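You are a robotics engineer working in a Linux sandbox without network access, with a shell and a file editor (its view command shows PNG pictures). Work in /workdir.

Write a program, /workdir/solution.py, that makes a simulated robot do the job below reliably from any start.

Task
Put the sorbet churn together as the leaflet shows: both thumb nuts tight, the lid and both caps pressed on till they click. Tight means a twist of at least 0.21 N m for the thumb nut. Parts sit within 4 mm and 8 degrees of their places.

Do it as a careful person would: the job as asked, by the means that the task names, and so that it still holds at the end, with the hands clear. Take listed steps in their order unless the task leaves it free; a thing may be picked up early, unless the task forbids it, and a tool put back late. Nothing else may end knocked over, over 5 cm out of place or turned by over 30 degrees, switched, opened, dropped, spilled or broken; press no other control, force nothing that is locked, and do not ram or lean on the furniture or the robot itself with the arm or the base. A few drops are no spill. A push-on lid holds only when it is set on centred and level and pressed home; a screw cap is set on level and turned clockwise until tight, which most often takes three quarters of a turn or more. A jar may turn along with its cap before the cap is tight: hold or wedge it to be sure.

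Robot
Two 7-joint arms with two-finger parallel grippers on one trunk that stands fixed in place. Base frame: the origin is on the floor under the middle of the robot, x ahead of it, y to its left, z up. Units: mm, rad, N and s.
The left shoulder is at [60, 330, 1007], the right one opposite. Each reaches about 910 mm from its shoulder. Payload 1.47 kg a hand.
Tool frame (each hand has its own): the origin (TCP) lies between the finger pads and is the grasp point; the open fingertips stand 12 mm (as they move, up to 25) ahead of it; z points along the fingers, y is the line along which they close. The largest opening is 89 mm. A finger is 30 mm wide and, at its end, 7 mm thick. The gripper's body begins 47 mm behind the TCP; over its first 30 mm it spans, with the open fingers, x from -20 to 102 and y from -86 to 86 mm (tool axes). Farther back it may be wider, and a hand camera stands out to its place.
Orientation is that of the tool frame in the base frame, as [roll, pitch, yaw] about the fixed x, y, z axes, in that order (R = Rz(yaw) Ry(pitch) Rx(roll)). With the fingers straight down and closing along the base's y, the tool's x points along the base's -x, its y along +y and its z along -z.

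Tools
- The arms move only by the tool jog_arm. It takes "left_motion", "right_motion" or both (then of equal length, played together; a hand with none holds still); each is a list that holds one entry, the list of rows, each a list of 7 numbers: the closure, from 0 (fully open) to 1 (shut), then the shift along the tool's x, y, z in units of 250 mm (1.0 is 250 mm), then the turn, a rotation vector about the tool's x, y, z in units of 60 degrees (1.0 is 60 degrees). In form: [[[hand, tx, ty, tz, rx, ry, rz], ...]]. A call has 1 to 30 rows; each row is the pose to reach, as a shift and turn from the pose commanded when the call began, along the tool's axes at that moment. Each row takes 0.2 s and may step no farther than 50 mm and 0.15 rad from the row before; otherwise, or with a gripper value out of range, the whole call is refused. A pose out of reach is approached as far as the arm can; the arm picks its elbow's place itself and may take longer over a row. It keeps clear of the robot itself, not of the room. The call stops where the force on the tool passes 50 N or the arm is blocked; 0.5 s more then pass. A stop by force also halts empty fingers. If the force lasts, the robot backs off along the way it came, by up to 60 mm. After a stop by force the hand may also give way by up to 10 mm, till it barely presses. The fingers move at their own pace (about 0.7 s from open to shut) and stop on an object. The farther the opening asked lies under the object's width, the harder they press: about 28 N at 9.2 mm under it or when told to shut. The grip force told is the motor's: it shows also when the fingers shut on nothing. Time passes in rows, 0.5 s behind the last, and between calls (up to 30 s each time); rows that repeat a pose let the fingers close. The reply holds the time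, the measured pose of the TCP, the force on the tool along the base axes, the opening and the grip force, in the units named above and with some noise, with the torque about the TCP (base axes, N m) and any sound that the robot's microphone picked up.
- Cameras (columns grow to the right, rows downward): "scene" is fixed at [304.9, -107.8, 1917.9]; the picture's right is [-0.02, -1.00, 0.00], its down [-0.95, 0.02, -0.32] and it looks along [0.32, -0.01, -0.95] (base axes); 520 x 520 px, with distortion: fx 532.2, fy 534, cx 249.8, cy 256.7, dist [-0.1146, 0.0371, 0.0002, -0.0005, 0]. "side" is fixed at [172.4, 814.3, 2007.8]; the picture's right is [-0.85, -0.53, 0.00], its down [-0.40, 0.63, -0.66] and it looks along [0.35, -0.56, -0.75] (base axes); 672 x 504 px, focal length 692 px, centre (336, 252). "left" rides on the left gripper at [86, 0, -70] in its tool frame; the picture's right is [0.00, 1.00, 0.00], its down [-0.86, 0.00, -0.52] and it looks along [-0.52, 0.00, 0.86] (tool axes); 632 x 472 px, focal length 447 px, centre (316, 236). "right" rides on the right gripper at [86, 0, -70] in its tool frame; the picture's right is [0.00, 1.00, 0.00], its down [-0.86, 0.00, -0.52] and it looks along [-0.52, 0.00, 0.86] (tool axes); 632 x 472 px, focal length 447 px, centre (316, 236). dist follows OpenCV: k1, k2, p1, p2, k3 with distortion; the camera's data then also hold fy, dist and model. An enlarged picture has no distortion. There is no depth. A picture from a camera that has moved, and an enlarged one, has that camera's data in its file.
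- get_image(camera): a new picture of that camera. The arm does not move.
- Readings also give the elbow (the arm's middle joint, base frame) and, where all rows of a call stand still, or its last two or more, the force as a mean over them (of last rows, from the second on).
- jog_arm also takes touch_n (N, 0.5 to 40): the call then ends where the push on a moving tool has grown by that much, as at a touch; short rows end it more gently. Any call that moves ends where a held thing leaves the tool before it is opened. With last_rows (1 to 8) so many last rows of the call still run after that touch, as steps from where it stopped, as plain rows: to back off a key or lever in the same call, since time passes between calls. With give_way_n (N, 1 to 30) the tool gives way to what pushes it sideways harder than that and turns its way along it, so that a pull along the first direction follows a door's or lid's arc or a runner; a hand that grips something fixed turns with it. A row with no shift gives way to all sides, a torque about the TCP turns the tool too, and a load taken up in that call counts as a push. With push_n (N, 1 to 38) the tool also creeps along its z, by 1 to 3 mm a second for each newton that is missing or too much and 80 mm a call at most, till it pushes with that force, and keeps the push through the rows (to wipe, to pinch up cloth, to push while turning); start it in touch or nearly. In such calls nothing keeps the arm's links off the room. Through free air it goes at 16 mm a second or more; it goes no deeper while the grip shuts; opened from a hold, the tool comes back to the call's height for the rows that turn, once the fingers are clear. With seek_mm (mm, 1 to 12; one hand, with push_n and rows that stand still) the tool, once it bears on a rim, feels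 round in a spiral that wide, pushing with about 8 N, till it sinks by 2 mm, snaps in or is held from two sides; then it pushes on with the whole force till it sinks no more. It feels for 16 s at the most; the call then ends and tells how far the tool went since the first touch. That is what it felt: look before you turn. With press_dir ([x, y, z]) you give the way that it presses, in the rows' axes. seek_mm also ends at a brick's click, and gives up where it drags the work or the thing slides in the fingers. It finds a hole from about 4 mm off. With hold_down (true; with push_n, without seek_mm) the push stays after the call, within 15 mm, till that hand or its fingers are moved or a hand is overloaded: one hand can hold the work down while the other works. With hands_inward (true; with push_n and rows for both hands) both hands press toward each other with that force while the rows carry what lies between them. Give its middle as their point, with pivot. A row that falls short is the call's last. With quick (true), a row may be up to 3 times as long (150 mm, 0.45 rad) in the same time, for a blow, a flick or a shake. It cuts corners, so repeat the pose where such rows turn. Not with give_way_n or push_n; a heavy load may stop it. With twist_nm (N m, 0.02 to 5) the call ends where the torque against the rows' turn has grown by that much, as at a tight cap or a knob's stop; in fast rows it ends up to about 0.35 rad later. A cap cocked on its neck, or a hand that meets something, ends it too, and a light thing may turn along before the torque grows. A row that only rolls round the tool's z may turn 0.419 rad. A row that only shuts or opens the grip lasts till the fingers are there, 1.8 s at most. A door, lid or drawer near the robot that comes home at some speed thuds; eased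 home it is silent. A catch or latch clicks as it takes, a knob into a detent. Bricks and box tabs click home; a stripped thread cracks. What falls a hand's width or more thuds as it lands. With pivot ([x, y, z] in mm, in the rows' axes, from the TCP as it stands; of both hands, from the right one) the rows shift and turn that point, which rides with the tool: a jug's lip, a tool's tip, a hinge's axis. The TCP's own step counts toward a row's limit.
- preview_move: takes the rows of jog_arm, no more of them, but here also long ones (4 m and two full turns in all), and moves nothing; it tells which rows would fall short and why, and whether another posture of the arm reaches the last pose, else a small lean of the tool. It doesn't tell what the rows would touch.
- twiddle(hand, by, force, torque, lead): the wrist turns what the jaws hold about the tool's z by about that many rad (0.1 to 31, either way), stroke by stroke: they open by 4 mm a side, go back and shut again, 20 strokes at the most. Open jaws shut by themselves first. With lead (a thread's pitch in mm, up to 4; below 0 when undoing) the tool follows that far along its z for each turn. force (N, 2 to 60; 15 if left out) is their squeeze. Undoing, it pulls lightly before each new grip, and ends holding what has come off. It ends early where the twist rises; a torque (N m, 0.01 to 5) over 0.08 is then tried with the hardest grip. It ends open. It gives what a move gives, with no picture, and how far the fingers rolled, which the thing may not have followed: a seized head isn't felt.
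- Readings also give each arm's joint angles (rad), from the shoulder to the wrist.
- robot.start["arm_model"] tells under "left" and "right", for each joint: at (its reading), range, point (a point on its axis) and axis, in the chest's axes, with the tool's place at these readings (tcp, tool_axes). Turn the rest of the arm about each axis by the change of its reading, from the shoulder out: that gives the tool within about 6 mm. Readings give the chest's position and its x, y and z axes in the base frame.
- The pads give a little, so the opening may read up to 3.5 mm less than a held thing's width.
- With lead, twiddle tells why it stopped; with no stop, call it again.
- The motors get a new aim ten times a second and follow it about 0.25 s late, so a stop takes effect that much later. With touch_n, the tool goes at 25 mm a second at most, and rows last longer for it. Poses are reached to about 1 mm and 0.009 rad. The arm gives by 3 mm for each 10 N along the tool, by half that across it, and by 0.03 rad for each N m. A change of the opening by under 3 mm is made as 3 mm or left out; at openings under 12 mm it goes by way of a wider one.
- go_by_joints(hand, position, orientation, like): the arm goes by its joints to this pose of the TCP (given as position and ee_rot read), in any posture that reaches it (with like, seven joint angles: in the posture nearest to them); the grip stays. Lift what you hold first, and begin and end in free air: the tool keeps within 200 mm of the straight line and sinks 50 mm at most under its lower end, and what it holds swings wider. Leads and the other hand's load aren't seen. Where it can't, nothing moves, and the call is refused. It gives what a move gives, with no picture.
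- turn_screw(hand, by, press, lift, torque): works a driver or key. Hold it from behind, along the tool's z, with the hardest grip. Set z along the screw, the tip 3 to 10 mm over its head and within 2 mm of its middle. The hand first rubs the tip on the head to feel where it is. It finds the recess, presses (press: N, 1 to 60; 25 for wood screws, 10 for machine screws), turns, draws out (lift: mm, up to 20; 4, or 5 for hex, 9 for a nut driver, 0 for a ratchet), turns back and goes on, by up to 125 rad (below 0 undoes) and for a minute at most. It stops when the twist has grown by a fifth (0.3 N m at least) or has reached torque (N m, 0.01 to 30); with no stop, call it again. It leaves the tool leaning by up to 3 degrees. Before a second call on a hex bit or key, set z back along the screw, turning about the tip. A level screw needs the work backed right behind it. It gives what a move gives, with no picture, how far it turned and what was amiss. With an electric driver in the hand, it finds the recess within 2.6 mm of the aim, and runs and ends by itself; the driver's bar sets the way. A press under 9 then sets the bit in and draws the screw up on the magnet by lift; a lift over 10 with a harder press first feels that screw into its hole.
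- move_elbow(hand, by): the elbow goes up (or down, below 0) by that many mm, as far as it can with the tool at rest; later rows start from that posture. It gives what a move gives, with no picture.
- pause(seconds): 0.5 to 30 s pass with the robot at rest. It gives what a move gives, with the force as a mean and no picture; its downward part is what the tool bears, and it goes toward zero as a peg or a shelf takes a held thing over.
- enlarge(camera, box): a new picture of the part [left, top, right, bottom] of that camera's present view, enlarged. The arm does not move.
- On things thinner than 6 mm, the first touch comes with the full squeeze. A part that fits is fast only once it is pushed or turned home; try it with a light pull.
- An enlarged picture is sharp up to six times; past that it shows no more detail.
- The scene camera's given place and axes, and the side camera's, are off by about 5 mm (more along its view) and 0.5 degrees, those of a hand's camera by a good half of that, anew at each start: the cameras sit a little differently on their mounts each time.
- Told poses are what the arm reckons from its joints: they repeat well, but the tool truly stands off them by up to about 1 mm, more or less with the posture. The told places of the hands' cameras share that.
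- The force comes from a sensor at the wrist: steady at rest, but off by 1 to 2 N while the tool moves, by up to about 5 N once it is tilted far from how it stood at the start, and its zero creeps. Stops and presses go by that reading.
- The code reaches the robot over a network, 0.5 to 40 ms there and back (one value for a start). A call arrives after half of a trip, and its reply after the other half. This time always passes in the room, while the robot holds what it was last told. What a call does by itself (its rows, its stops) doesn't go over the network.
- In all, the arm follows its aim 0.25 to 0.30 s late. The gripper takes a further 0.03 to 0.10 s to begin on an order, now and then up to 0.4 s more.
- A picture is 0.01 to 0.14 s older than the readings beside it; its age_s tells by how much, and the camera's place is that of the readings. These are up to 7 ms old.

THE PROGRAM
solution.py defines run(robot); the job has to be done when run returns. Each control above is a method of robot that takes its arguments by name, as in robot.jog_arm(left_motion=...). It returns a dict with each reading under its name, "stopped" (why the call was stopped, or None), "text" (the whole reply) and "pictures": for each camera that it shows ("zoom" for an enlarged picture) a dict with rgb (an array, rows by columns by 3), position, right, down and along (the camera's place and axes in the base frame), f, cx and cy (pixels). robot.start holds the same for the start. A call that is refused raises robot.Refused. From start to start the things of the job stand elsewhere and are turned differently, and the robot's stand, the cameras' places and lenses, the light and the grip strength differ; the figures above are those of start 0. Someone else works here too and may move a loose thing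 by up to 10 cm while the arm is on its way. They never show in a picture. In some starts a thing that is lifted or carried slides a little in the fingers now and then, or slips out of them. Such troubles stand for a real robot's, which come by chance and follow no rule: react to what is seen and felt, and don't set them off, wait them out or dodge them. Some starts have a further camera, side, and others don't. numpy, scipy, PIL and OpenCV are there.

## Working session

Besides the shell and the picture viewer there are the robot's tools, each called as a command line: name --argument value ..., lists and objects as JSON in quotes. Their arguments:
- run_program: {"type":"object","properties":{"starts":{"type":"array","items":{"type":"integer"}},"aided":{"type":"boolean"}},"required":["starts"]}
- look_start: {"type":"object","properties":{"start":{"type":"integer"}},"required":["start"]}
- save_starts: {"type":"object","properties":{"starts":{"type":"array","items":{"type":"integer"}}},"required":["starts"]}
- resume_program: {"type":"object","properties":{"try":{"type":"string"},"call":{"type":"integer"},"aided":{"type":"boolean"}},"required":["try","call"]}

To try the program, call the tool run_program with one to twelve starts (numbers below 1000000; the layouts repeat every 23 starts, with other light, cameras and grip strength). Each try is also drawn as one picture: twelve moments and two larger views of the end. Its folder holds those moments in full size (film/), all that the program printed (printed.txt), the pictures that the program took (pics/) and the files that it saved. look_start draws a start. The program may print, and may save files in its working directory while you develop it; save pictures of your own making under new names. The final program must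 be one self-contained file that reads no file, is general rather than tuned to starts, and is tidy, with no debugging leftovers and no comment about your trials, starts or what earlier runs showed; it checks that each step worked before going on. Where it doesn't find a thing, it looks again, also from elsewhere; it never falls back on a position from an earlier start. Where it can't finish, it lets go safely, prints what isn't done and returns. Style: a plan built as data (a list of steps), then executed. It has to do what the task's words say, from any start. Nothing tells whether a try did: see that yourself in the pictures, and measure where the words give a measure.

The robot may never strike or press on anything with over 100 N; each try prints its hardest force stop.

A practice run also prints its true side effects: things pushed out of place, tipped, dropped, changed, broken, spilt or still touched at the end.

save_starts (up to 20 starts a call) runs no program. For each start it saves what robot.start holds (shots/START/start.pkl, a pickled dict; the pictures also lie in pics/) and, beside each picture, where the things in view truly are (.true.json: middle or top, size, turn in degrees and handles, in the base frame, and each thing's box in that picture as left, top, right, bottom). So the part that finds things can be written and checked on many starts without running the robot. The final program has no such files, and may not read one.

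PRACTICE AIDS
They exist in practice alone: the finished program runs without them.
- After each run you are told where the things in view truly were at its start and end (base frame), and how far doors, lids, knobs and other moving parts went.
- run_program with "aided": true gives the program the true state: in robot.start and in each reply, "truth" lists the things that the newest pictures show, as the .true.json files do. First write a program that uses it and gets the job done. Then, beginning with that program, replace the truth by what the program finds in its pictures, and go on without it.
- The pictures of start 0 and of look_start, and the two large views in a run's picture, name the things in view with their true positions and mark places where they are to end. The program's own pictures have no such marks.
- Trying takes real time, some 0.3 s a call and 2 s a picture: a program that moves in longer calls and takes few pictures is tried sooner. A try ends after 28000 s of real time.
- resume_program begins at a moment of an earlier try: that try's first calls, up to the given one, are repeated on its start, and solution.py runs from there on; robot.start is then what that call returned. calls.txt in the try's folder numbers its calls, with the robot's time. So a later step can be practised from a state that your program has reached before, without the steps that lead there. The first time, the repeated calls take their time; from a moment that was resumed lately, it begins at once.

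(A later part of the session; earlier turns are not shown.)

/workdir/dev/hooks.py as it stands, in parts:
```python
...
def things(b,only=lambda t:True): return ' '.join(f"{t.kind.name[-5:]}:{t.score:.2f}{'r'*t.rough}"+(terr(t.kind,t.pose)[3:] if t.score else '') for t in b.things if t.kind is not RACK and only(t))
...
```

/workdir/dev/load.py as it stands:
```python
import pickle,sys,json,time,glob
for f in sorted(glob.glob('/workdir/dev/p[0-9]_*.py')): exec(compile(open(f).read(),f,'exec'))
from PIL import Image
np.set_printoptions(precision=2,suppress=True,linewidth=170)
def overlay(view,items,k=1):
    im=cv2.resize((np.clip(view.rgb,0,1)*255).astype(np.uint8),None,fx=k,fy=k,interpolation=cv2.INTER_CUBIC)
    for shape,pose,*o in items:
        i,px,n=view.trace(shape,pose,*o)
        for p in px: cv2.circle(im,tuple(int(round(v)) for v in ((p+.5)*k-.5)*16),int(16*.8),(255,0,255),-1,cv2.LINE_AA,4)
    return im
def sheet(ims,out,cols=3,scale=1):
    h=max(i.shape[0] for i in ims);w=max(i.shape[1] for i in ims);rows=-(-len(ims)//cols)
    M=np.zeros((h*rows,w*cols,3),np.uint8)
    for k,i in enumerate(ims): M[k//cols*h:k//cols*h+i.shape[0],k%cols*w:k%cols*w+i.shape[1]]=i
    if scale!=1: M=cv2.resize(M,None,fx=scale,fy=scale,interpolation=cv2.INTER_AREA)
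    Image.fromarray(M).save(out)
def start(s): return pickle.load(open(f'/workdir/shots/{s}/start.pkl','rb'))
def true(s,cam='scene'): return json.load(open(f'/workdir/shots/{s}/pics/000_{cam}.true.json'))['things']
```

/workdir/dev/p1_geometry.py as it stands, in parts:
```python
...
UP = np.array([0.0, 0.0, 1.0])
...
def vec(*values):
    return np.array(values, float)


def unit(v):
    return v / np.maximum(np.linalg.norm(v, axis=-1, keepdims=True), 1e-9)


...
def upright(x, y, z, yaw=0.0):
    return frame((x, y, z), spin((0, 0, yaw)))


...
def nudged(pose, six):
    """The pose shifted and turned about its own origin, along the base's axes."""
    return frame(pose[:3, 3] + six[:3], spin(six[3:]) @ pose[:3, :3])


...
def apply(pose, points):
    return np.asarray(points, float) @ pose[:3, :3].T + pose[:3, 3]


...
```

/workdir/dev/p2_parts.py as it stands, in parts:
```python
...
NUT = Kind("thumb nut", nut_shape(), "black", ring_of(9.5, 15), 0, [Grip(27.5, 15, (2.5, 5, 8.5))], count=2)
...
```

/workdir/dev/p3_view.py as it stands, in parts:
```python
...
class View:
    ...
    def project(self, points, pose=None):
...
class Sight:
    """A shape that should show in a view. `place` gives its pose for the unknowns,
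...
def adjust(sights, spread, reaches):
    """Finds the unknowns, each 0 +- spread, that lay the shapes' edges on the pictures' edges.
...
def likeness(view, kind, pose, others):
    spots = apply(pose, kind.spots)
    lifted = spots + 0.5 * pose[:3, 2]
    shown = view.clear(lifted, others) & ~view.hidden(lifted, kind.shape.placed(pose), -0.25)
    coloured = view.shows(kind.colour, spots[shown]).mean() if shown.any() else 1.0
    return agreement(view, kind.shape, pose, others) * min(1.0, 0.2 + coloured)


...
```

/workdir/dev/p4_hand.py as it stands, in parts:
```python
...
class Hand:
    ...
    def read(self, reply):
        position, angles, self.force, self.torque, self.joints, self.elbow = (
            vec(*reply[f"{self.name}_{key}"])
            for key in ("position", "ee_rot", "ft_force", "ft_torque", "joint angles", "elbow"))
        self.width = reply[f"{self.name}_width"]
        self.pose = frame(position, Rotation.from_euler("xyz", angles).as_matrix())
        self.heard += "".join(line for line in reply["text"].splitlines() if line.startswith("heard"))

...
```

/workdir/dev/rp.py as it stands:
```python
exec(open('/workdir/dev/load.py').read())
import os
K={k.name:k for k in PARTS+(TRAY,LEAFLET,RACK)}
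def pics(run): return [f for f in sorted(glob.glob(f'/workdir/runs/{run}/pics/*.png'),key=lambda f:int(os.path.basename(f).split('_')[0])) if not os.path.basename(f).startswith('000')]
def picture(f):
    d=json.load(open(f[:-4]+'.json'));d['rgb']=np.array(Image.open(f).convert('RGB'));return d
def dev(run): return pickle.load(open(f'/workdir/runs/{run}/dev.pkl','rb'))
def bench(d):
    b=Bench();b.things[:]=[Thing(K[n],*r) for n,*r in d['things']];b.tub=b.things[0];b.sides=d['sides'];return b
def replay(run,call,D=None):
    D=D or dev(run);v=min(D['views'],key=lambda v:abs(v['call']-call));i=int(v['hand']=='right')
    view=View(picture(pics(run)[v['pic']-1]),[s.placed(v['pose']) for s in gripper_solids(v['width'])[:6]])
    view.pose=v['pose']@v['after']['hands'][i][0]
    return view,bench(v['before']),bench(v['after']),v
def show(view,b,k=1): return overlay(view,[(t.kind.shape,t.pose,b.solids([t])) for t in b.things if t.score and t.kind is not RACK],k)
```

```bash
cd /workdir/runs; grep -A14 "LEFT THUMB NUT ONTO" 020_start0/log.txt | cut -c1-170 | sed -n 3,15p; for r in 019_start11 020_start{0,5,9,18}; do echo $r; grep "in grip" $r/log.txt | sed 's/.*in grip//; s/  */ /g' | awk '{printf "%s |", $0} END{print ""}' | sed 's/ by//g; s/-0\. /0 /g; s/ 0\. / 0 /g' | cut -c1-1300;  grep -c LOST $r/log.txt; grep "<" $r/log.txt | grep -v "snap\|twiddle" | cut -c1-150; done 2>&1 | head -50
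cd ../dev; cat > t.py <<'E'
exec(open('/workdir/dev/rp.py').read())
ims=[]
for run,calls in (('020_start0',(437,488,581,449)),('020_start9',(437,444))):
  for c in calls:
    view,b,a,v=replay(run,c);nut=min([t for t in a.things if t.kind is NUT and t.pose is not None],key=lambda t:np.linalg.norm(t.position-v['pose'][:3,3]))
    if c==449: nut.pose=upright(*(nut.position+(40,17,-152)))
    px=view.project(nut.position+7*UP);k=2;im=overlay(view,[(NUT.shape,nut.pose)],k);x,y=np.clip(px*k,200,view.size*k-200).astype(int);ims.append(im[y-200:y+200,x-200:x+200])
sheet(ims,'/workdir/dev/t.png',3)
E
python3 t.py
```

```text
  810 #417       < move_elbow left hand out of reach, approached as far as the arm can: row 1
  820 #422    plan 0.4s left [710.4 170.8 774.9] h15 t18 open42 at[0. 0.] margin118 berth10.0 score0.89 err[0.4 0.8 0.4]
  827 #426    plan 0.5s left [710.3 170.7 774.8] h15 t18 open42 at[0. 0.] margin118 berth10.0 score0.85 err[0.3 0.7 0.4]
  834 #431    grabbed w 26.9 f [ 0.1  0.2 -0.3] 27.9
  842 #437    in grip 0.93 by [-3.3  0.2  2.  -0.  -1.6 -0.2] err[-1.4  1.3 -3.5]
  849 #441    sink True off [-0.1  0.2 -0.5] f [-0.3  0.1 -0.2]
  851 #442       touch [610.6 -27.5 926.9] [0.1 0.1 0.6]
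  851 #442    sink True off [ 0.2 -0.3  1.1] f [-0.2  0.   0.4]
  851 #442    insert True off [ 0.2 -0.3  1.1] [610.6 -27.5 926.9] h-34 t20 w 26.9
  852 #443       < jog_arm heard: thud
  854 #446       refit thumb nut 0.04 by [ 0.9 -0.8 -0.   0.5  0.6  0. ] err[-39.6 -17.7 152.2] T180
  858 #449       refit thumb nut 0.12 by [ 0.6 -0.2 -0.   0.1  0.5  0. ] err[-40.1 -17.2 152.3] T180
  858 #449    TROUBLE the thumb nut is not in its seat
019_start11
 0.80 [ 0 0.4 0 -0.1 0 -0.1] err[ 0.4 -0.1 1.1] | 1.00 [ 0.1 -0.1 0.1 0 0.3 0.1] err[ 0.8 0.7 -0.1] yaw0.3 | 0.88 [ 1. -0.3 0.1 0.2 0.3 -0.1] err[ 0.1 0.9 -0.5] yaw-0.5 | 0.80 [ 0.9 0.2 0.3 -0.1 0.5 0.1] err[ 0.3 0.5 -0.1] yaw0.5 | 0.91 [0 0.2 0.3 -0.1 0.6 0 ] err[-0.1 0.2 -0.7] yaw0.7 T1 | 0.72 [ 0.7 -0.1 0.2 0.1 0.3 -0.1] err[-0.2 0.1 -0.2] yaw0.4 | 0.85 [ 0.2 -0.2 -0.1 0 -0.3 0 ] err[0.8 0.4 0.4] T1 | 0.83 [-0.8 -0.6 4.1 0 1.2 1.3] err[ 0.9 0.8 -2.8] yaw0.2 T4 | 0.92 [-0.3 -0.3 0.2 0.1 0 0.2] err[0.6 1.3 0 ] | 0.80 [-0.3 0 0.3 0 0.1 0 ] err[ 0.2 0.1 -0.6] T1 |
0
 1084 #465       < jog_arm stopped in row 8 (right hand): the torque grew by the amount asked; the commanded pose is now the measured one
 1093 #472       < jog_arm stopped in row 9 (right hand): the torque grew by the amount asked; the commanded pose is now the measured one
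 1101 #479       < jog_arm stopped in row 10 (right hand): the torque grew by the amount asked; the commanded pose is now the measured one
 1110 #486       < jog_arm stopped in row 10 (right hand): the torque grew by the amount asked; the commanded pose is now the measured one
 1119 #493       < jog_arm stopped in row 11 (right hand): the torque grew by the amount asked; the commanded pose is now the measured one
 1127 #500       < jog_arm stopped in row 11 (right hand): the torque grew by the amount asked; the commanded pose is now the measured one
 1136 #507       < jog_arm stopped in row 11 (right hand): the torque grew by the amount asked; the commanded pose is now the measured one
 1190 #540       < jog_arm stopped in row 11 (right hand): the torque grew by the amount asked; the commanded pose is now the measured one
 1199 #547       < jog_arm stopped in row 12 (right hand): the torque grew by the amount asked; the commanded pose is now the measured one
 1208 #554       < jog_arm stopped in row 12 (right hand): the torque grew by the amount asked; the commanded pose is now the measured one
 1218 #561       < jog_arm stopped in row 12 (right hand): the torque grew by the amount asked; the commanded pose is now the measured one
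 1227 #568       < jog_arm stopped in row 13 (right hand): the torque grew by the amount asked; the commanded pose is now the measured one
 1237 #575       < jog_arm stopped in row 13 (right hand): the torque grew by the amount asked; the commanded pose is now the measured one
 1246 #582       < jog_arm stopped in row 13 (right hand): the torque grew by the amount asked; the commanded pose is now the measured one
 1298 #615       < jog_arm stopped in row 3 (right hand): the torque grew by the amount asked; the commanded pose is now the measured one
 1306 #622       < jog_arm stopped in row 13 (right hand): the torque grew by the amount asked; the commanded pose is now the measured one
 1314 #629       < jog_arm stopped in row 3 (right hand): the torque grew by the amount asked; the commanded pose is now the measured one
 1339 #643       < jog_arm stopped in row 14 (right hand): the torque grew by the amount asked; the commanded pose is now the measured one
 1346 #650       < jog_arm stopped in row 2 (right hand): the torque grew by the amount asked; the commanded pose is now the measured one
 1352 #657       < jog_arm stopped in row 2 (right hand): the torque grew by the amount asked; the commanded pose is now the measured one
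 1402 #690       < jog_arm stopped in row 2 (right hand): the torque grew by the amount asked; the commanded pose is now the measured one
 1408 #697       < jog_arm stopped in row 2 (right hand): the torque grew by the amount asked; the commanded pose is now the measured one
 1413 #704       < jog_arm stopped in row 2 (right hand): the torque grew by the amount asked; the commanded pose is now the measured one
 1422 #711       < jog_arm stopped in row 14 (right hand): the torque grew by the amount asked; the commanded pose is now the measured one
 1429 #718       < jog_arm stopped in row 2 (right hand): the torque grew by the amount asked; the commanded pose is now the measured one
 1435 #725       < jog_arm stopped in row 2 (right hand): the torque grew by the amount asked; the commanded pose is now the measured one
 1441 #732       < jog_arm stopped in row 2 (right hand): the torque grew by the amount asked; the commanded pose is now the measured one
020_start0
 0.83 [-0.3 -0.1 0.2 0 -0.1 0 ] err[0 -0.1 -0.4] | 1.00 [ 0.5 0 0.3 0 0.4 -0.1] err[ 0.2 -0.5 0.4] yaw-0.3 | 0.71 [ 1.7 -0.1 0.4 0 0.4 0 ] err[0 0.3 2.5] yaw1.9 | 0.87 [ 1. -0.1 2.8 -0.1 1.4 0.3] err[-0.3 -0.3 0 ] yaw1.1 T1 | 1.00 [-0.5 -0.2 0.3 0.1 0.2 -0.1] err[-0.2 -0.7 -0.5] yaw-0.5 | 0.93 [ 0 -0.3 5.1 0 1.2 0.7] err[-0.8 -0.7 -1.4] yaw1.0 | 1.00 [-0.3 0 0.2 0 0.6 -0.1] err[0 -0.5 -0.2] yaw-0.2 | 0.61 [ 1.1 -0.2 0.2 0 0.4 0 ] err[-0.2 0.2 -0.1] yaw-0.5 | 0.92 [ 0.1 0.2 0.1 -0.1 -0.1 -0.2] err[ 0.8 0.3 -0.5] | 0.81 [-1.6 0 4. -0.2 0.4 1.4] err[-0.1 0.6 -2.7] yaw-0.5 T3 | 0.93 [-3.3 0.2 2. 0 -1.6 -0.2] err[-1.4 1.3 -3.5] | 0.86 [-0.5 0.2 0.1 0 -0.1 0 ] err[ 0.2 0.8 -0.9] T1 | 0.92 [-2.6 0.4 5.5 -0.1 -0.5 -0.3] err[ 0.8 0.7 -5. ] T177 |
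3
  437 #204       < jog_arm the right tool went since the first touch: [0.7, -0.2, 0.0]
  547 #260       < jog_arm the right tool went since the first touch: [-3.7, -1.3, -0.2]
  810 #417       < move_elbow left hand out of reach, approached as far as the arm can: row 1
  852 #443       < jog_arm heard: thud
020_start5
 0.87 [ 0.1 0.3 0.1 -0.1 -0.1 -0.2] err[-0.5 -0.6 -0.2] T1 | 0.87 [ 1.3 0 0.5 0 0.6 0 ] err[-0.4 -0.6 0 ] yaw0.0 | 0.81 [ 1.4 0 0.4 0 0.9 0 ] err[-0.9 -0.3 -0.1] yaw-0.2 T1 | 1.00 [ 0.5 0 0.4 0 0.6 -0.1] err[-0.8 -0.7 -0.7] yaw-0.1 | 0.94 [ 1. 0.1 0.5 0 0.8 0 ] err[-1.1 0.2 -0.8] yaw-0.1 | 0.66 [ 1. 0.1 0.2 0 0.2 -0.2] err[-0.6 0.1 0.2] yaw-0.3 | 0.87 [0 0.2 0 -0.1 -0.2 -0.1] err[ 0.4 -0.5 0 ] | 0.70 [-0.6 0 0.2 -0.2 -0.6 1.2] err[-0.3 0 1. ] yaw0.7 T3 | 0.79 [-0.7 0 0.1 0 0 0 ] err[-0.5 0 -0.5] | 0.93 [-0.2 0 0.1 0 -0.1 0 ] err[ 0.2 0 -0.7] T1 | 0.90 [ 0.2 0.1 0 -0.1 0.2 0.6] err[-0.3 0.6 -0.6] yaw0.7 | 0.92 [ 0.5 0 -0.4 0 0.2 0 ] err[ 0.3 -0.2 0.8] | 0.91 [ 0.7 -0.1 0.2 0.2 -0.7 0.3] err[-0.6 0.4 -0.6] T1 | 1.00 [-0.1 0 -0.2 0 0 0 ] err[-0.8 -0.8 -0.1] T1 |
1
020_start9
 0.80 [-0.5 0.1 0.6 0 -0.5 -0.1] err[ 0.4 0.3 -0.6] | 0.74 [ 0.8 -0.3 0 0.2 0.4 0 ] err[-0.3 -0.2 -0.3] yaw-0.8 | 0.97 [ 0.3 -0.1 0.2 0 0.4 0.2] err[ 0 0.1 -0.6] yaw0.5 | 0.93 [ 0.4 0 0.3 0 0.5 0 ] err[ 0.8 0.6 -1.1] yaw0.0 | 0.84 [ 1.2 0.4 0.1 -0.2 0.7 -0.3] err[0.4 0.2 0.4] yaw0.2 T1 | 0.59 [ 0.7 -0.1 0.1 0.1 0.2 0.1] err[0.1 0.1 0.5] yaw-0.5 | 0.96 [ 0 0.2 0.2 -0.1 0 -0.2] err[-0.5 -0.1 -0.5] | 0.88 [-2.2 1.3 4.5 -0.4 1. 2.6] err[-0.8 0.8 -2.3] yaw-0.5 T7 | 0.78 [-0.4 0.1 0.2 0 0.2 -0.1] err[-0.4 0.3 -1. ] T1 | 0.89 [-1.7 -0.4 1.2 0.1 -1.5 0.5] err[-2. -0.5 -2.5] T1 | 0.75 [0 0.1 0.1 0 0.3 -0.3] err[0 0.4 0.7] yaw-0.4 T1 | 0.83 [ 0.3 0.1 0 0 0.1 -0.1] err[-0.3 -0.1 0.1] | 0.77 [-0.5 0.1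 -0.1 0 -0.1 -0.1] err[-1. 0 0.2] T1 | 0.96 [-1.3 0.2 3.6 -0.1 6. -0.2] err[-1.3 -1. -1.8] T2 |
1
  642 #327       < move_elbow left hand out of reach, approached as far as the arm can: row 1
020_start18
 0.73 [-0.2 -0.1 0.1 0 -0.2 0 ] err[-0.1 -0.3 -0.5] | 0.73 [ 0.7 0 0.2 0 0.1 0 ] err[-0.5 0.4 0.8] yaw-0.4 | 0.90 [ 0.3 -0.2 0.1 -0.1 0 0.4] err[ 0.5 0.9 -0.4] yaw-0.1 T1 | 0.84 [ 1. 0 0.4 0 0.5 0 ] err[-0.5 -0.2 -0.2] yaw-0.6 | 0.93 [ 0.2 0.2 0.3 0.1 0.5 -0.4] err[-0.5 0 -0.4] yaw-0.2 | 0.59 [ 0.9 0.4 0.2 -0.1 0.4 -0.2] err[-0.3 -0.1 -0.6] yaw-0.4 T1 | 0.91 [-0.3 0.2 0.1 0 0.1 -0.1] err[ 0.6 -0.1 -0.1] | 0.85 [-1.7 -0.3 3.8 0 0.5 1. ] err[ 0.7 -0.7 -2.1] yaw-0.2 T4 | 0.73 [ 0.1 0 0.2 0 0.1 0 ] err[ 0.6 -0.3 -1.2] T2 | 0.90 [-0.5 0 0.2 0 -0.1 0 ] err[ 1.3 -0.8 -0.7] T1 | 0.84 [0 0.1 0.2 0 0.3 0 ] err[1. 0.5 0 ] yaw-0.3 | 1.00 [-0.5 0 0. 0 -0.1 0 ] err[ 0.7 -0.5 -0.2] T1 | 0.77 [-0.1 0.1 0.1 0 -0.8 0.1] err[ 1.3 -0.7 1.9] | 1.00 [ 0.2 0 0.3 0 0 0 ] err[ 0.8 0.3 -0.6] T2 |
2
  202 #82       < move_elbow left hand out of reach, approached as far as the arm can: row 1
  713 #388       < move_elbow left hand out of reach, approached as far as the arm can: row 1
```

View /workdir/dev/t.png

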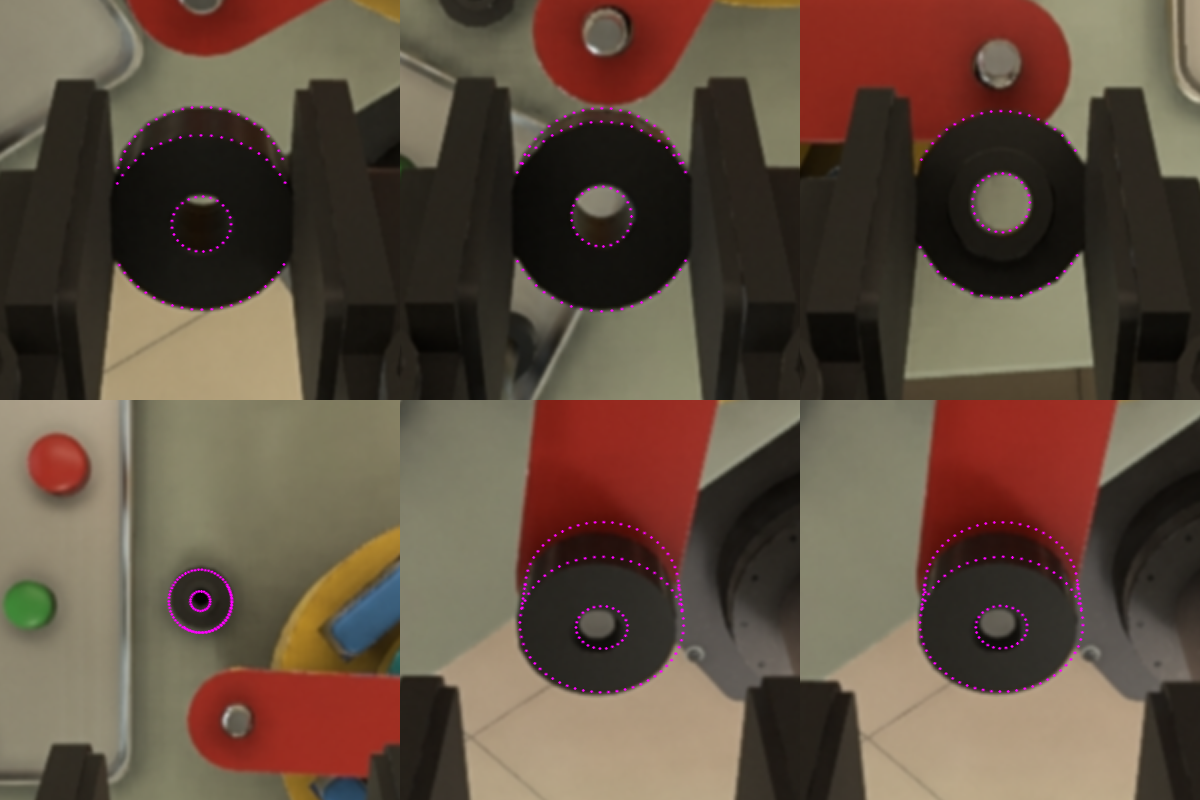

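```bash
cd /workdir/dev
cat > t.py <<'E'
exec(open('/workdir/dev/rp.py').read())
res={}
for run in ('019_start11','020_start0','020_start5','020_start9','020_start18'):
    D=dev(run)
    for v in D['views']:
        i=int(v['hand']=='right');lens,_,_,li,held,w=v['before']['hands'][i]
        if li is None: continue
        view,b,a,_=replay(run,v['call'],D);kind=b.things[li].kind;pose=v['pose']@held
        ray=unit(apply(pose,(0,0,kind.top*.8))-view.eye);side=v['pose'][:3,1];perp=np.cross(side,ray)
        def place(x): return nudged(pose,vec(*(x[0]*ray+x[1]*perp+x[2]*side),*(x[3]*side),)+vec(0,0,0,0,0,x[4]))
        best=max(((likeness(view,kind,place(x),()),x) for d in (0,3) for x in [vec(d,0,0,0,0)+adjust([Sight(view,kind.shape,lambda x:place(x+vec(d,0,0,0,0)))],(4,2,.5,.7,1),np.geomspace(2.5,.5,6))]),key=lambda p:p[0])
        res.setdefault(kind.name,[]).append(f'{best[1][0]:.1f}/{best[1][1]:.1f}({best[0]:.2f})')
for k,v in res.items(): print(k,' '.join(v))
E
python3 t.py; grep -A42 "PACK 2 INTO" ../runs/020_start0/log.txt | grep -v plan | cut -c1-150 | head -30
```

```text
canister 1.2/0.5(0.94) 0.5/0.0(0.85) 0.2/0.1(0.81) 0.8/0.1(0.73) 0.4/-0.0(0.72)
freezer pack -0.7/0.0(1.00) -0.8/0.7(0.82) 0.1/0.9(0.89) -2.1/-0.1(0.99) -1.2/0.4(1.00) 0.3/2.0(0.85) 0.8/1.5(0.72) 1.2/0.1(1.00) 3.8/2.5(0.79) -1.5/-0.3(0.97) -2.1/1.0(0.87) -1.6/1.1(0.94) 0.5/0.9(1.00) -2.7/0.7(0.93) -0.9/0.5(0.79) -1.1/0.2(0.97) -1.3/0.3(0.90) -1.4/0.7(0.79) -0.6/0.6(0.73) 1.8/0.5(0.93) 0.7/1.3(0.91) -1.4/0.2(0.97)
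paddle -0.7/0.3(0.72) -1.3/0.5(0.63) -1.7/0.2(0.70) -1.6/-0.1(0.61) -1.6/-0.1(0.57)
lid -0.2/0.1(0.85) 0.1/0.1(0.89) -0.0/-0.0(0.84) 0.5/0.3(0.90) 0.5/-0.1(0.92)
cross bar 2.7/1.9(0.78) 3.5/1.5(0.80) 2.3/1.0(0.84) 4.7/0.5(0.87) 3.4/1.1(0.85)
thumb nut 1.7/-0.0(0.96) 2.2/-0.1(0.88) 2.9/-0.6(0.88) 1.8/-0.2(0.89) 6.2/2.1(0.88) 1.7/-0.5(0.95) 0.6/-0.1(0.97) 1.8/-0.3(0.86) 2.1/-0.1(0.80) 1.9/0.1(0.74) 1.5/-0.2(0.97)
crank -0.4/0.1(0.90) 1.1/0.4(0.76) 0.9/0.3(0.79)
red hub cap -1.2/0.1(0.92) -2.1/-0.0(0.96) 0.6/-0.3(1.00)
wooden grip 1.8/1.0(0.88) 2.3/-0.1(0.82) 3.4/0.6(0.90)
green grip cap -0.2/-0.2(1.00) 2.5/1.2(0.93) 0.4/0.3(1.00)
  364 #168 FREEZER PACK 2 INTO ITS SLOT (real 701s cpu 149)
  388 #183    grabbed w 44.1 f [-0.2  0.8  0.5] 27.9
  397 #189    in grip 0.71 by [ 1.7 -0.1  0.4  0.   0.4 -0. ] err[-0.   0.3  2.5] yaw1.9
  402 #193    sink True off [ 0.2 -0.4 -0.4] f [-0.2  0.1  0.4]
  411 #195       touch [648.5 -79.7 863.3] [-0.4  0.5  1.3]
  413 #196       press 8 {} [648.7 -79.8 863.2] [-3.2 -1.   8. ]
  417 #200       press 8 {} [648.2 -79.3 863.5] [-0.7 -0.2  6.2]
  437 #204       < jog_arm the right tool went since the first touch: [0.7, -0.2, 0.0]
  437 #204       press 8 {'seek_mm': 3} [648.6 -79.7 863.2] [-1.8  4.2  5.4]
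  440 #208    sink False off [ 0.5 -0.1  2.8] f [-0.9  2.3  1.5]
  440 #208    insert False off [ 0.5 -0.1  2.8] [648.  -80.1 863.4] h43 t12 w 43.8
  450 #214    in grip 0.87 by [ 1.  -0.1  2.8 -0.1  1.4  0.3] err[-0.3 -0.3 -0. ] yaw1.1 T1
  450 #214       refit tub 0.87 by [-1.6  2.1 -0.  -0.  -0.  -2. ] err[-0.   0.3  0. ] yaw-0.6
  457 #218    sink True off [0.4 0.7 0.3] f [0.2 0.2 0.1]
  466 #220       touch [648.5 -78.5 863.4] [-0.8  0.2  0.9]
  466 #220    sink True off [-0.2 -0.1  0.2] f [ 0.1 -0.3  0.6]
  466 #220    insert True off [-0.2 -0.1  0.2] [648.5 -78.5 863.4] h42 t10 w 43.8
  469 #224       refit freezer pack 0.98 by [-0.4 -0.2  0.2  0.3 -0.4 -1.4] err[-0.4 -0.7 -0.2] yaw0.2
  469 #224 FREEZER PACK 3 INTO ITS SLOT (real 878s cpu 155)
  495 #239    grabbed w 44.1 f [-0.5  0.3  0. ] 28.1
  509 #245    in grip 1.00 by [-0.5 -0.2  0.3  0.1  0.2 -0.1] err[-0.2 -0.7 -0.5] yaw-0.5
  514 #249    sink True off [-0.4  0.3 -0.2] f [0.  0.4 0.3]
  522 #251       touch [ 566.3 -151.4  864.4] [-0.6  0.9  0.5]
  524 #252       press 8 {} [ 566.4 -151.5  864.3] [-2.3 -0.2  6.9]
  529 #257       press 8 {} [ 566.  -151.5  864.2] [-3.   0.1  7.8]
  547 #260       < jog_arm the right tool went since the first touch: [-3.7, -1.3, -0.2]
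  547 #260       press 8 {'seek_mm': 3} [ 562.3 -152.6  864.3] [-0.5  2.5  7.7]
  550 #263    sink False off [-3.3 -0.8  4. ] f [2.6 2.4 1.5]
  550 #263    insert False off [-3.3 -0.8  4. ] [ 562.5 -152.4  864.3] h44 t12 w 43.8
  556 #267    in grip 0.93 by [ 0.  -0.3  5.1  0.   1.2  0.7] err[-0.8 -0.7 -1.4] yaw1.0
```

```bash
cd /workdir/dev; wc -l p*.py hooks.py; cat p1_geometry.py p2_parts.py
```

```text
  256 p1_geometry.py
  219 p2_parts.py
  256 p3_view.py
  231 p4_hand.py
  181 p5_bench.py
  167 p6_plan.py
  550 p7_job.py
   95 hooks.py
 1955 total
"""Puts the sorbet churn together as its leaflet shows.

The parts are found by fitting their outlines to the pictures. Each one is
looked at again before it is gripped, in the grip, and once it is in place.
Units: mm, N and degrees; a pose is a 4 x 4 matrix in the base frame.
"""
import copy
import itertools
import math
from dataclasses import dataclass, field
from functools import cached_property, lru_cache

import cv2
import numpy as np
from scipy.spatial.transform import Rotation

UP = np.array([0.0, 0.0, 1.0])


# ---------------------------------------------------------------- geometry

def vec(*values):
    return np.array(values, float)


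def unit(v):
    return v / np.maximum(np.linalg.norm(v, axis=-1, keepdims=True), 1e-9)


def wrap(angle, period=360.0):
    return (angle + period / 2) % period - period / 2


def toward(angle):
    return vec(math.cos(math.radians(angle)), math.sin(math.radians(angle)), 0)


def bearing(v):
    return math.degrees(math.atan2(v[1], v[0]))


def spin(rotvec):
    return cv2.Rodrigues(np.radians(np.asarray(rotvec, float)))[0]


def turn_of(rotation):
    return Rotation.from_matrix(rotation).as_rotvec(degrees=True)


def frame(position=(0, 0, 0), rotation=None):
    pose = np.eye(4)
    pose[:3, 3] = position
    if rotation is not None:
        pose[:3, :3] = rotation
    return pose


def upright(x, y, z, yaw=0.0):
    return frame((x, y, z), spin((0, 0, yaw)))


def shifted(pose, shift):
    return frame(pose[:3, 3] + shift, pose[:3, :3])


def nudged(pose, six):
    """The pose shifted and turned about its own origin, along the base's axes."""
    return frame(pose[:3, 3] + six[:3], spin(six[3:]) @ pose[:3, :3])


def gap_to(goal, pose):
    """The shift and turn that nudge the pose to the goal."""
    return np.concatenate([goal[:3, 3] - pose[:3, 3], turn_of(goal[:3, :3] @ pose[:3, :3].T)])


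def inverse(pose):
    return frame(-pose[:3, :3].T @ pose[:3, 3], pose[:3, :3].T)


def apply(pose, points):
    return np.asarray(points, float) @ pose[:3, :3].T + pose[:3, 3]


def yaw_of(pose):
    return bearing(pose[:3, 0])


def lean_of(pose):
    return math.degrees(math.acos(np.clip(pose[2, 2], -1, 1)))


def apart(a, b):
    """The level distance between two poses."""
    return math.hypot(a[0, 3] - b[0, 3], a[1, 3] - b[1, 3])


@dataclass
class Solid:
    """A box, or a cylinder along its z, by its half sizes round a pose."""
    pose: np.ndarray
    half: np.ndarray
    round: bool = False
    bore: float = 0.0

    def placed(self, pose):
        return Solid(pose @ self.pose, self.half, self.round, self.bore)

    def distance(self, points):
        local = np.abs((points - self.pose[:3, 3]) @ self.pose[:3, :3])
        if self.round:
            radius = np.hypot(local[..., 0], local[..., 1])
            wall = np.maximum(radius - self.half[0], self.bore - radius if self.bore else -np.inf)
            out = np.stack([wall, local[..., 2] - self.half[2]], -1)
        else:
            out = local - self.half
        return np.linalg.norm(np.maximum(out, 0), axis=-1) + np.minimum(out.max(-1), 0)

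    def skin(self, spacing):
        """Points all over its outside."""
        axes = [np.linspace(-half, half, math.ceil(2 * half / spacing) + 1) for half in self.half]
        points = np.stack(np.meshgrid(*axes), -1).reshape(-1, 3)
        points = points[(np.abs(points) > self.half - 1e-6).any(1)]
        if self.round:
            points[:, :2] = unit(points[:, :2]) * np.abs(points[:, :2]).max(1, keepdims=True)
        return apply(self.pose, points)

    def hides(self, points, eye, grow=-0.25):
        """Which of the points lie behind this solid, seen from the eye."""
        start = (eye - self.pose[:3, 3]) @ self.pose[:3, :3]
        ray = (points - eye) @ self.pose[:3, :3]
        ray[np.abs(ray) < 1e-9] = 1e-9
        half = self.half + grow
        low, high = (-half - start) / ray, (half - start) / ray
        enter, leave = np.minimum(low, high), np.maximum(low, high)
        if self.round:
            a = (ray[:, :2] ** 2).sum(1)
            b = ray[:, :2] @ start[:2]
            root = np.sqrt(np.maximum(b * b - a * (start[:2] @ start[:2] - half[0] ** 2), 0))
            enter[:, :2], leave[:, :2] = ((-b - root) / a)[:, None], ((-b + root) / a)[:, None]
        enter, leave = np.maximum(enter.max(1), 0), np.minimum(leave.min(1), 1)
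        hidden = enter < leave
        if self.bore:
            ends = [np.linalg.norm(start[:2] + t[:, None] * ray[:, :2], axis=1) for t in (enter, leave)]
            hidden &= np.maximum(*ends) > self.bore - grow
        return hidden


def block(x, y, z, yaw=0.0):
    """A box by its spans, turned about the origin."""
    spans = np.sort(np.array([x, y, z], float), axis=1)
    return Solid(upright(0, 0, 0, yaw) @ frame(spans.mean(1)), (spans[:, 1] - spans[:, 0]) / 2)


def drum(radius, low, high, x=0.0):
    return Solid(frame((x, 0, (low + high) / 2)), vec(radius, radius, (high - low) / 2), True)


class Shape:
    """A thing's edges as points with tangents, and the solids that make it up.

    A rounded edge is kept as its centre line and radius, so that its outline
    can be worked out for any view.
    """

    def __init__(self, spacing):
        self.spacing = spacing
        self.edges = np.zeros((0, 11))
        self.solids = []

    def _add(self, points, tangents, radius=0.0, outward=(0, 0, 0), least=-1.0):
        rows = np.zeros((len(points), 11))
        rows[:, :3], rows[:, 3:6], rows[:, 6:9], rows[:, 10] = points, tangents, outward, least
        for signed in {radius, -radius}:
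            rows[:, 9] = signed
            self.edges = np.vstack([self.edges, rows])

    def line(self, a, b, radius=0.0, outward=None, count=None):
        a, b = vec(*a), vec(*b)
        count = count or max(3, round(np.linalg.norm(b - a) / self.spacing))
        points = a + np.outer((np.arange(count) + 0.5) / count, b - a)
        if outward is None:
            self._add(points, unit(b - a), radius)
        else:
            self._add(points, unit(b - a), radius, unit(vec(*outward)), 0.69)

    def circle(self, radius, z, x=0.0, arc=(0, 360), fillet=0.0):
        sweep = math.radians(arc[1] - arc[0])
        count = max(round(sweep * 3.9), round(radius * sweep / self.spacing))
        angle = math.radians(arc[0]) + sweep * (np.arange(count) + 0.5) / count
        radial = np.column_stack([np.cos(angle), np.sin(angle), 0 * angle])
        centres = vec(x, 0, z - fillet) + (radius - fillet) * radial
        self._add(centres, np.cross(UP, radial), fillet, unit(radial + UP), 0.69 if fillet else -1.0)

    def rectangle(self, x, y, z, yaw=0.0, inset=0.8):
        corners = apply(upright(0, 0, z, yaw), [(x[0], y[0], 0), (x[1], y[0], 0),
                                                (x[1], y[1], 0), (x[0], y[1], 0)])
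        for a, b in zip(corners, np.roll(corners, 1, axis=0)):
            self.line(a + inset * unit(b - a), b - inset * unit(b - a))

    def cylinder(self, radius, low, high, x=0.0, top=True, foot=False):
        self.solids.append(drum(radius, low, high, x))
        self.line((x, 0, low + 1), (x, 0, high - 1.5), radius)
        if top:
            self.circle(radius, high, x)
        if foot:
            self.circle(radius, low, x)

    def outline(self, pose, eye):
        """Edge points and tangents in the base frame, and which of them can show."""
        rotation = pose[:3, :3].T
        centres, tangents = apply(pose, self.edges[:, :3]), self.edges[:, 3:6] @ rotation
        radius = self.edges[:, 9:10]
        across = np.cross(tangents, centres - eye)
        side = unit(across)
        lean = np.clip(radius / (np.linalg.norm(across, axis=1, keepdims=True) + 1e-6), -1, 1)
        side = side * np.sqrt(1 - lean ** 2) + lean * np.cross(tangents, side)
        facing = (side * np.sign(radius) * (self.edges[:, 6:9] @ rotation)).sum(1)
        return centres + radius * side, tangents, facing >= self.edges[:, 10]

    @cached_property
    def skin(self):
        return np.vstack([solid.skin(2.5 * self.spacing) for solid in self.solids])

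    @cached_property
    def bounds(self):
        return self.skin.min(0), self.skin.max(0)

    def distance(self, pose, points, enough):
        """How far the nearest of the points is from the shape at that pose, up to `enough`."""
        local = apply(inverse(pose), points)
        local = local[((local > self.bounds[0] - enough) & (local < self.bounds[1] + enough)).all(1)]
        return min([enough] + [solid.distance(local).min() for solid in self.solids if len(local)])

    def placed(self, pose):
        return [solid.placed(pose) for solid in self.solids]

    def moved(self, pose):
        shape = Shape(self.spacing)
        shape.solids, shape.edges = self.placed(pose), self.edges.copy()
        for i in (0, 3, 6):
            shape.edges[:, i:i + 3] = self.edges[:, i:i + 3] @ pose[:3, :3].T
        shape.edges[:, :3] += pose[:3, 3]
        return shape



def cheapest(options, further_cost):
    """The best of the (cost, option) pairs once the slow `further_cost` is added, with its whole cost."""
    best, least = None, math.inf
    for cost, option in sorted(options, key=lambda pair: pair[0]):
        if cost >= least:
            break
        cost += further_cost(option)
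        if cost < least:
            best, least = option, cost
    return best, least

# ------------------------------------------------------------------- parts
# Every part's origin is the middle of its foot; the crank's is under its hub.

POST = 88.0          # from the tub's axis to a post's
SLOT = 55.3          # from the tub's axis to the middle of a slot
CRANK_THROW = 52.0
TRAY_FLOOR = 4.0
TABLE = 740.0
LEAFLET_LEAN = frame((0, 0, 2), spin((0, -60, 0)))


def tub_shape():
    shape = Shape(3.0)
    shape.cylinder(75, 0, 84)
    shape.solids[0].bore = 41.1
    shape.circle(41.1, 84)
    for yaw in (45, 135, 225, 315):
        shape.rectangle((SLOT - 7.9, SLOT + 7.9), (-23, 23), 84, yaw)
    for x in (POST, -POST):
        shape.cylinder(10.9, 5, 131.5, x)
        shape.cylinder(4, 131.5, 156, x, top=False)
        shape.circle(3.1, 156, x)
    return shape


def canister_shape():
    shape = Shape(2.5)
    shape.cylinder(40, 0, 100, foot=True)
    shape.circle(37, 100)
    return shape


def pack_shape():
    shape = Shape(2.5)
    fillet = 3.6
    a, b, top = 22 - fillet, 7 - fillet, 92 - fillet
    shape.solids.append(block((-21, 21), (-6, 6), (1, 91)))
    for i in (1, -1):
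        for z, up in ((top, 1), (fillet, -1)):
            shape.line((-a, i * b, z), (a, i * b, z), fillet, (0, i, up))
            shape.line((i * a, -b, z), (i * a, b, z), fillet, (i, 0, up), count=6)
        for j in (1, -1):
            shape.line((i * a, j * b, fillet), (i * a, j * b, top), fillet, (i, j, 0))
    return shape


def paddle_shape():
    shape = Shape(2.0)
    shape.circle(35.5, 3)
    shape.circle(29.2, 3)
    shape.solids += [Solid(frame((0, 0, 1.5)), vec(35.5, 35.5, 1.5), True, 29.2),
                     block((-35, 35), (-2, 2), (71, 78)), block((-35, 35), (-2, 2), (36, 43)),
                     block((-4.5, 4.5), (-4.5, 4.5), (128.5, 143))]
    shape.cylinder(6.25, 0, 128.5)
    shape.rectangle((-34.8, 34.8), (-2, 2), 78)
    shape.rectangle((-4.5, 4.5), (-4.5, 4.5), 143)
    for i in (1, -1):
        shape.solids.append(block((i * 28, i * 34.8), (-2, 2), (0, 78)))
        for j in (1, -1):
            shape.line((i * 34.8, j * 2, 3), (i * 34.8, j * 2, 78))
            shape.line((i * 4.5, j * 4.5, 129), (i * 4.5, j * 4.5, 143))
    shape.cylinder(3, 143, 153, top=False)
    shape.circle(2.1, 153)
    return shape


def lid_shape():
    shape = Shape(2.0)
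    shape.cylinder(43, 6.5, 9.5)
    shape.cylinder(14, 9.5, 22)
    shape.circle(7, 22)
    shape.solids.append(drum(36.5, 0, 6.5))
    return shape


def bar_shape():
    shape = Shape(3.0)
    shape.solids += [block((-POST, POST), (-15, 15), (0, 12)), drum(15, 0, 12, POST), drum(15, 0, 12, -POST)]
    for side in (1, -1):
        for z in (0, 12):
            shape.line((-POST, 15 * side, z), (POST, 15 * side, z))
            shape.circle(15, z, POST * side, (-90 * side, 180 - 90 * side))
        shape.circle(4.7, 12, POST * side)
    shape.circle(7, 12)
    return shape


def nut_shape():
    shape = Shape(1.5)
    shape.cylinder(13.8, 3, 15, foot=True)
    shape.circle(4.35, 15)
    shape.solids.append(drum(9, 0, 3))
    return shape


def crank_shape():
    shape = Shape(1.5)
    shape.cylinder(13, 0, 15)
    shape.circle(13, 0, arc=(90, 270))
    shape.rectangle((-4.9, 4.9), (-4.9, 4.9), 15)
    shape.solids += [block((0, 26), (-11.5, 11.5), (0, 9.5)), block((26, CRANK_THROW), (-10, 10), (0, 9.5)),
                     drum(10, 0, 9.5, CRANK_THROW)]
    for z in (0, 9.5):
        shape.circle(10, z, CRANK_THROW, (-90, 90))
        for side in (1, -1):
            shape.line((9, 12.45 * side, z), (CRANK_THROW, 10 * side, z))
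    shape.cylinder(4.9, 9.5, 56, CRANK_THROW, top=False)
    shape.circle(3.9, 56, CRANK_THROW)
    return shape


def grip_shape():
    shape = Shape(1.5)
    shape.cylinder(11, 0, 36, foot=True)
    shape.circle(5.35, 36)
    return shape


def cap_shape(radius):
    shape = Shape(1.2)
    shape.solids += [drum(radius, 0, 11.5), drum(radius - 3, 11.5, 14.7)]
    shape.line((0, 0, 1), (0, 0, 11), radius)
    shape.circle(radius, 15, fillet=3.8)
    shape.circle(radius, 0)
    return shape


def tray_shape():
    shape = Shape(7.0)
    shape.rectangle((-149, 149), (-119, 119), 11, inset=14)
    for side in (1, -1):
        shape.solids += [block((side * 143, side * 150), (-120, 120), (0, 11)),
                         block((-150, 150), (side * 113, side * 120), (0, 11))]
    return shape


def rack_shape():
    shape = Shape(3.0)
    shape.solids.append(block((-33, 33), (-28, 28), (0, 22)))
    return shape


def leaflet_shape():
    shape = Shape(12.0)
    shape.rectangle((0, 297), (-210, 210), 0)
    shape.solids.append(block((0, 297), (-210, 210), (-4, 0)))
    return shape.moved(LEAFLET_LEAN)


@dataclass
class Grip:
    """Where the jaws take a part: round the upright line through `at`, closing along one
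    of `lines` (yaws in the part; any if None), the fingertips at one of the heights `tips`."""
    width: float
    top: float
    tips: tuple
    at: tuple = (0, 0)
    lines: tuple = None
    rolls: tuple = (0,)
    cost: float = 0.0
    spare: float = 0.0       # more room that the jaws need on each side


@dataclass(eq=False)
class Kind:
    name: str
    shape: Shape
    colour: str          # a key of View.shows, to be seen at the spots
    spots: list
    period: float        # the turn after which it looks the same; 0 if it is round
    grips: list = ()
    count: int = 1
    step: float = 3.0    # of the grid on which it is sought
    facing: float = 180  # how far it may be turned from the base's x

    @property
    def top(self):
        return self.shape.bounds[1][2]

    @property
    def play(self):
        """How far it may shift and turn once it is fitted."""
        tilt = min(1.5, math.degrees(1.2 / self.top))
        return 1.0, 1.0, 0.3, tilt, tilt, 4.0

    def alike(self, pose):
        """All poses in which it looks and fits as in this one."""
        return [pose @ upright(0, 0, 0, yaw) for yaw in np.arange(0, 360, self.period or 15)]


def ring_of(radius, z, count=6):
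    return [toward(360 * i / count) * radius + z * UP for i in range(count)]


TUB = Kind("tub", tub_shape(), "yellow", ring_of(69, 84, 8), 180, step=5.0,
           grips=[Grip(38, 84, (60,), tuple(56 * toward(yaw)[:2]), (yaw,), spare=4)
                  for yaw in range(0, 360, 15) if abs(wrap(yaw, 180)) > 50])
CANISTER = Kind("canister", canister_shape(), "grey", ring_of(25, 100), 0, [Grip(80, 100, (80,))], step=4.0)
PACK = Kind("freezer pack", pack_shape(), "blue", [(x, 0, 92) for x in (-15, 0, 15)], 180,
            [Grip(44, 92, (76, 80), lines=(0,))], count=4)
PADDLE = Kind("paddle", paddle_shape(), "pale", ring_of(32.3, 3) + [(0, 0, 153)], 180, [Grip(12.5, 128, (106,))])
LID = Kind("lid", lid_shape(), "teal", ring_of(32, 9.5), 0, [Grip(28, 22, (11,))], step=4.0)
BAR = Kind("cross bar", bar_shape(), "red", [(x, 0, 12) for x in (-70, -45, -20, 20, 45, 70)], 180,
           [Grip(30, 12, (1.5,), (x, 0), (90,), (0, 3.5, -3.5, 7, -7), abs(x) / 6) for x in (0, 30, -30, 55, -55)])
NUT = Kind("thumb nut", nut_shape(), "black", ring_of(9.5, 15), 0, [Grip(27.5, 15, (2.5, 5, 8.5))], count=2)
CRANK = Kind("crank", crank_shape(), "black", ring_of(9.5, 15) + [(x, 0, 9.5) for x in (22, 30, 38)], 360,
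             [Grip(26, 15, (1.5, 5, 8.5), lines=(90,)), Grip(75, 9.5, (1.5,), (24.5, 0), (0,), cost=40),
              Grip(10, 55, (22,), (CRANK_THROW, 0), cost=60)])
HUB_CAP = Kind("red hub cap", cap_shape(13), "red", ring_of(7, 15), 0, [Grip(26, 12, (1.5, 4))])
HANDLE = Kind("wooden grip", grip_shape(), "brown", ring_of(8.2, 36), 0, [Grip(22, 36, (16,))])
GRIP_CAP = Kind("green grip cap", cap_shape(10.5), "green", ring_of(5.5, 15), 0, [Grip(21, 12, (1.5, 4))])
TRAY = Kind("tray", tray_shape(), "any", [(0, 0, TRAY_FLOOR)], 180, count=2, step=7.0)
LEAFLET = Kind("leaflet", leaflet_shape(), "pale",
               apply(LEAFLET_LEAN, [(x, y, 0) for x in (15, 90, 170) for y in (-190, -70, 70, 190)]), 360,
               step=10.0, facing=40)
RACK = Kind("rack", rack_shape(), "pale", [], 180)
PARTS = (TUB, LID, BAR, PACK, CANISTER, PADDLE, CRANK, NUT, HUB_CAP, HANDLE, GRIP_CAP)
```

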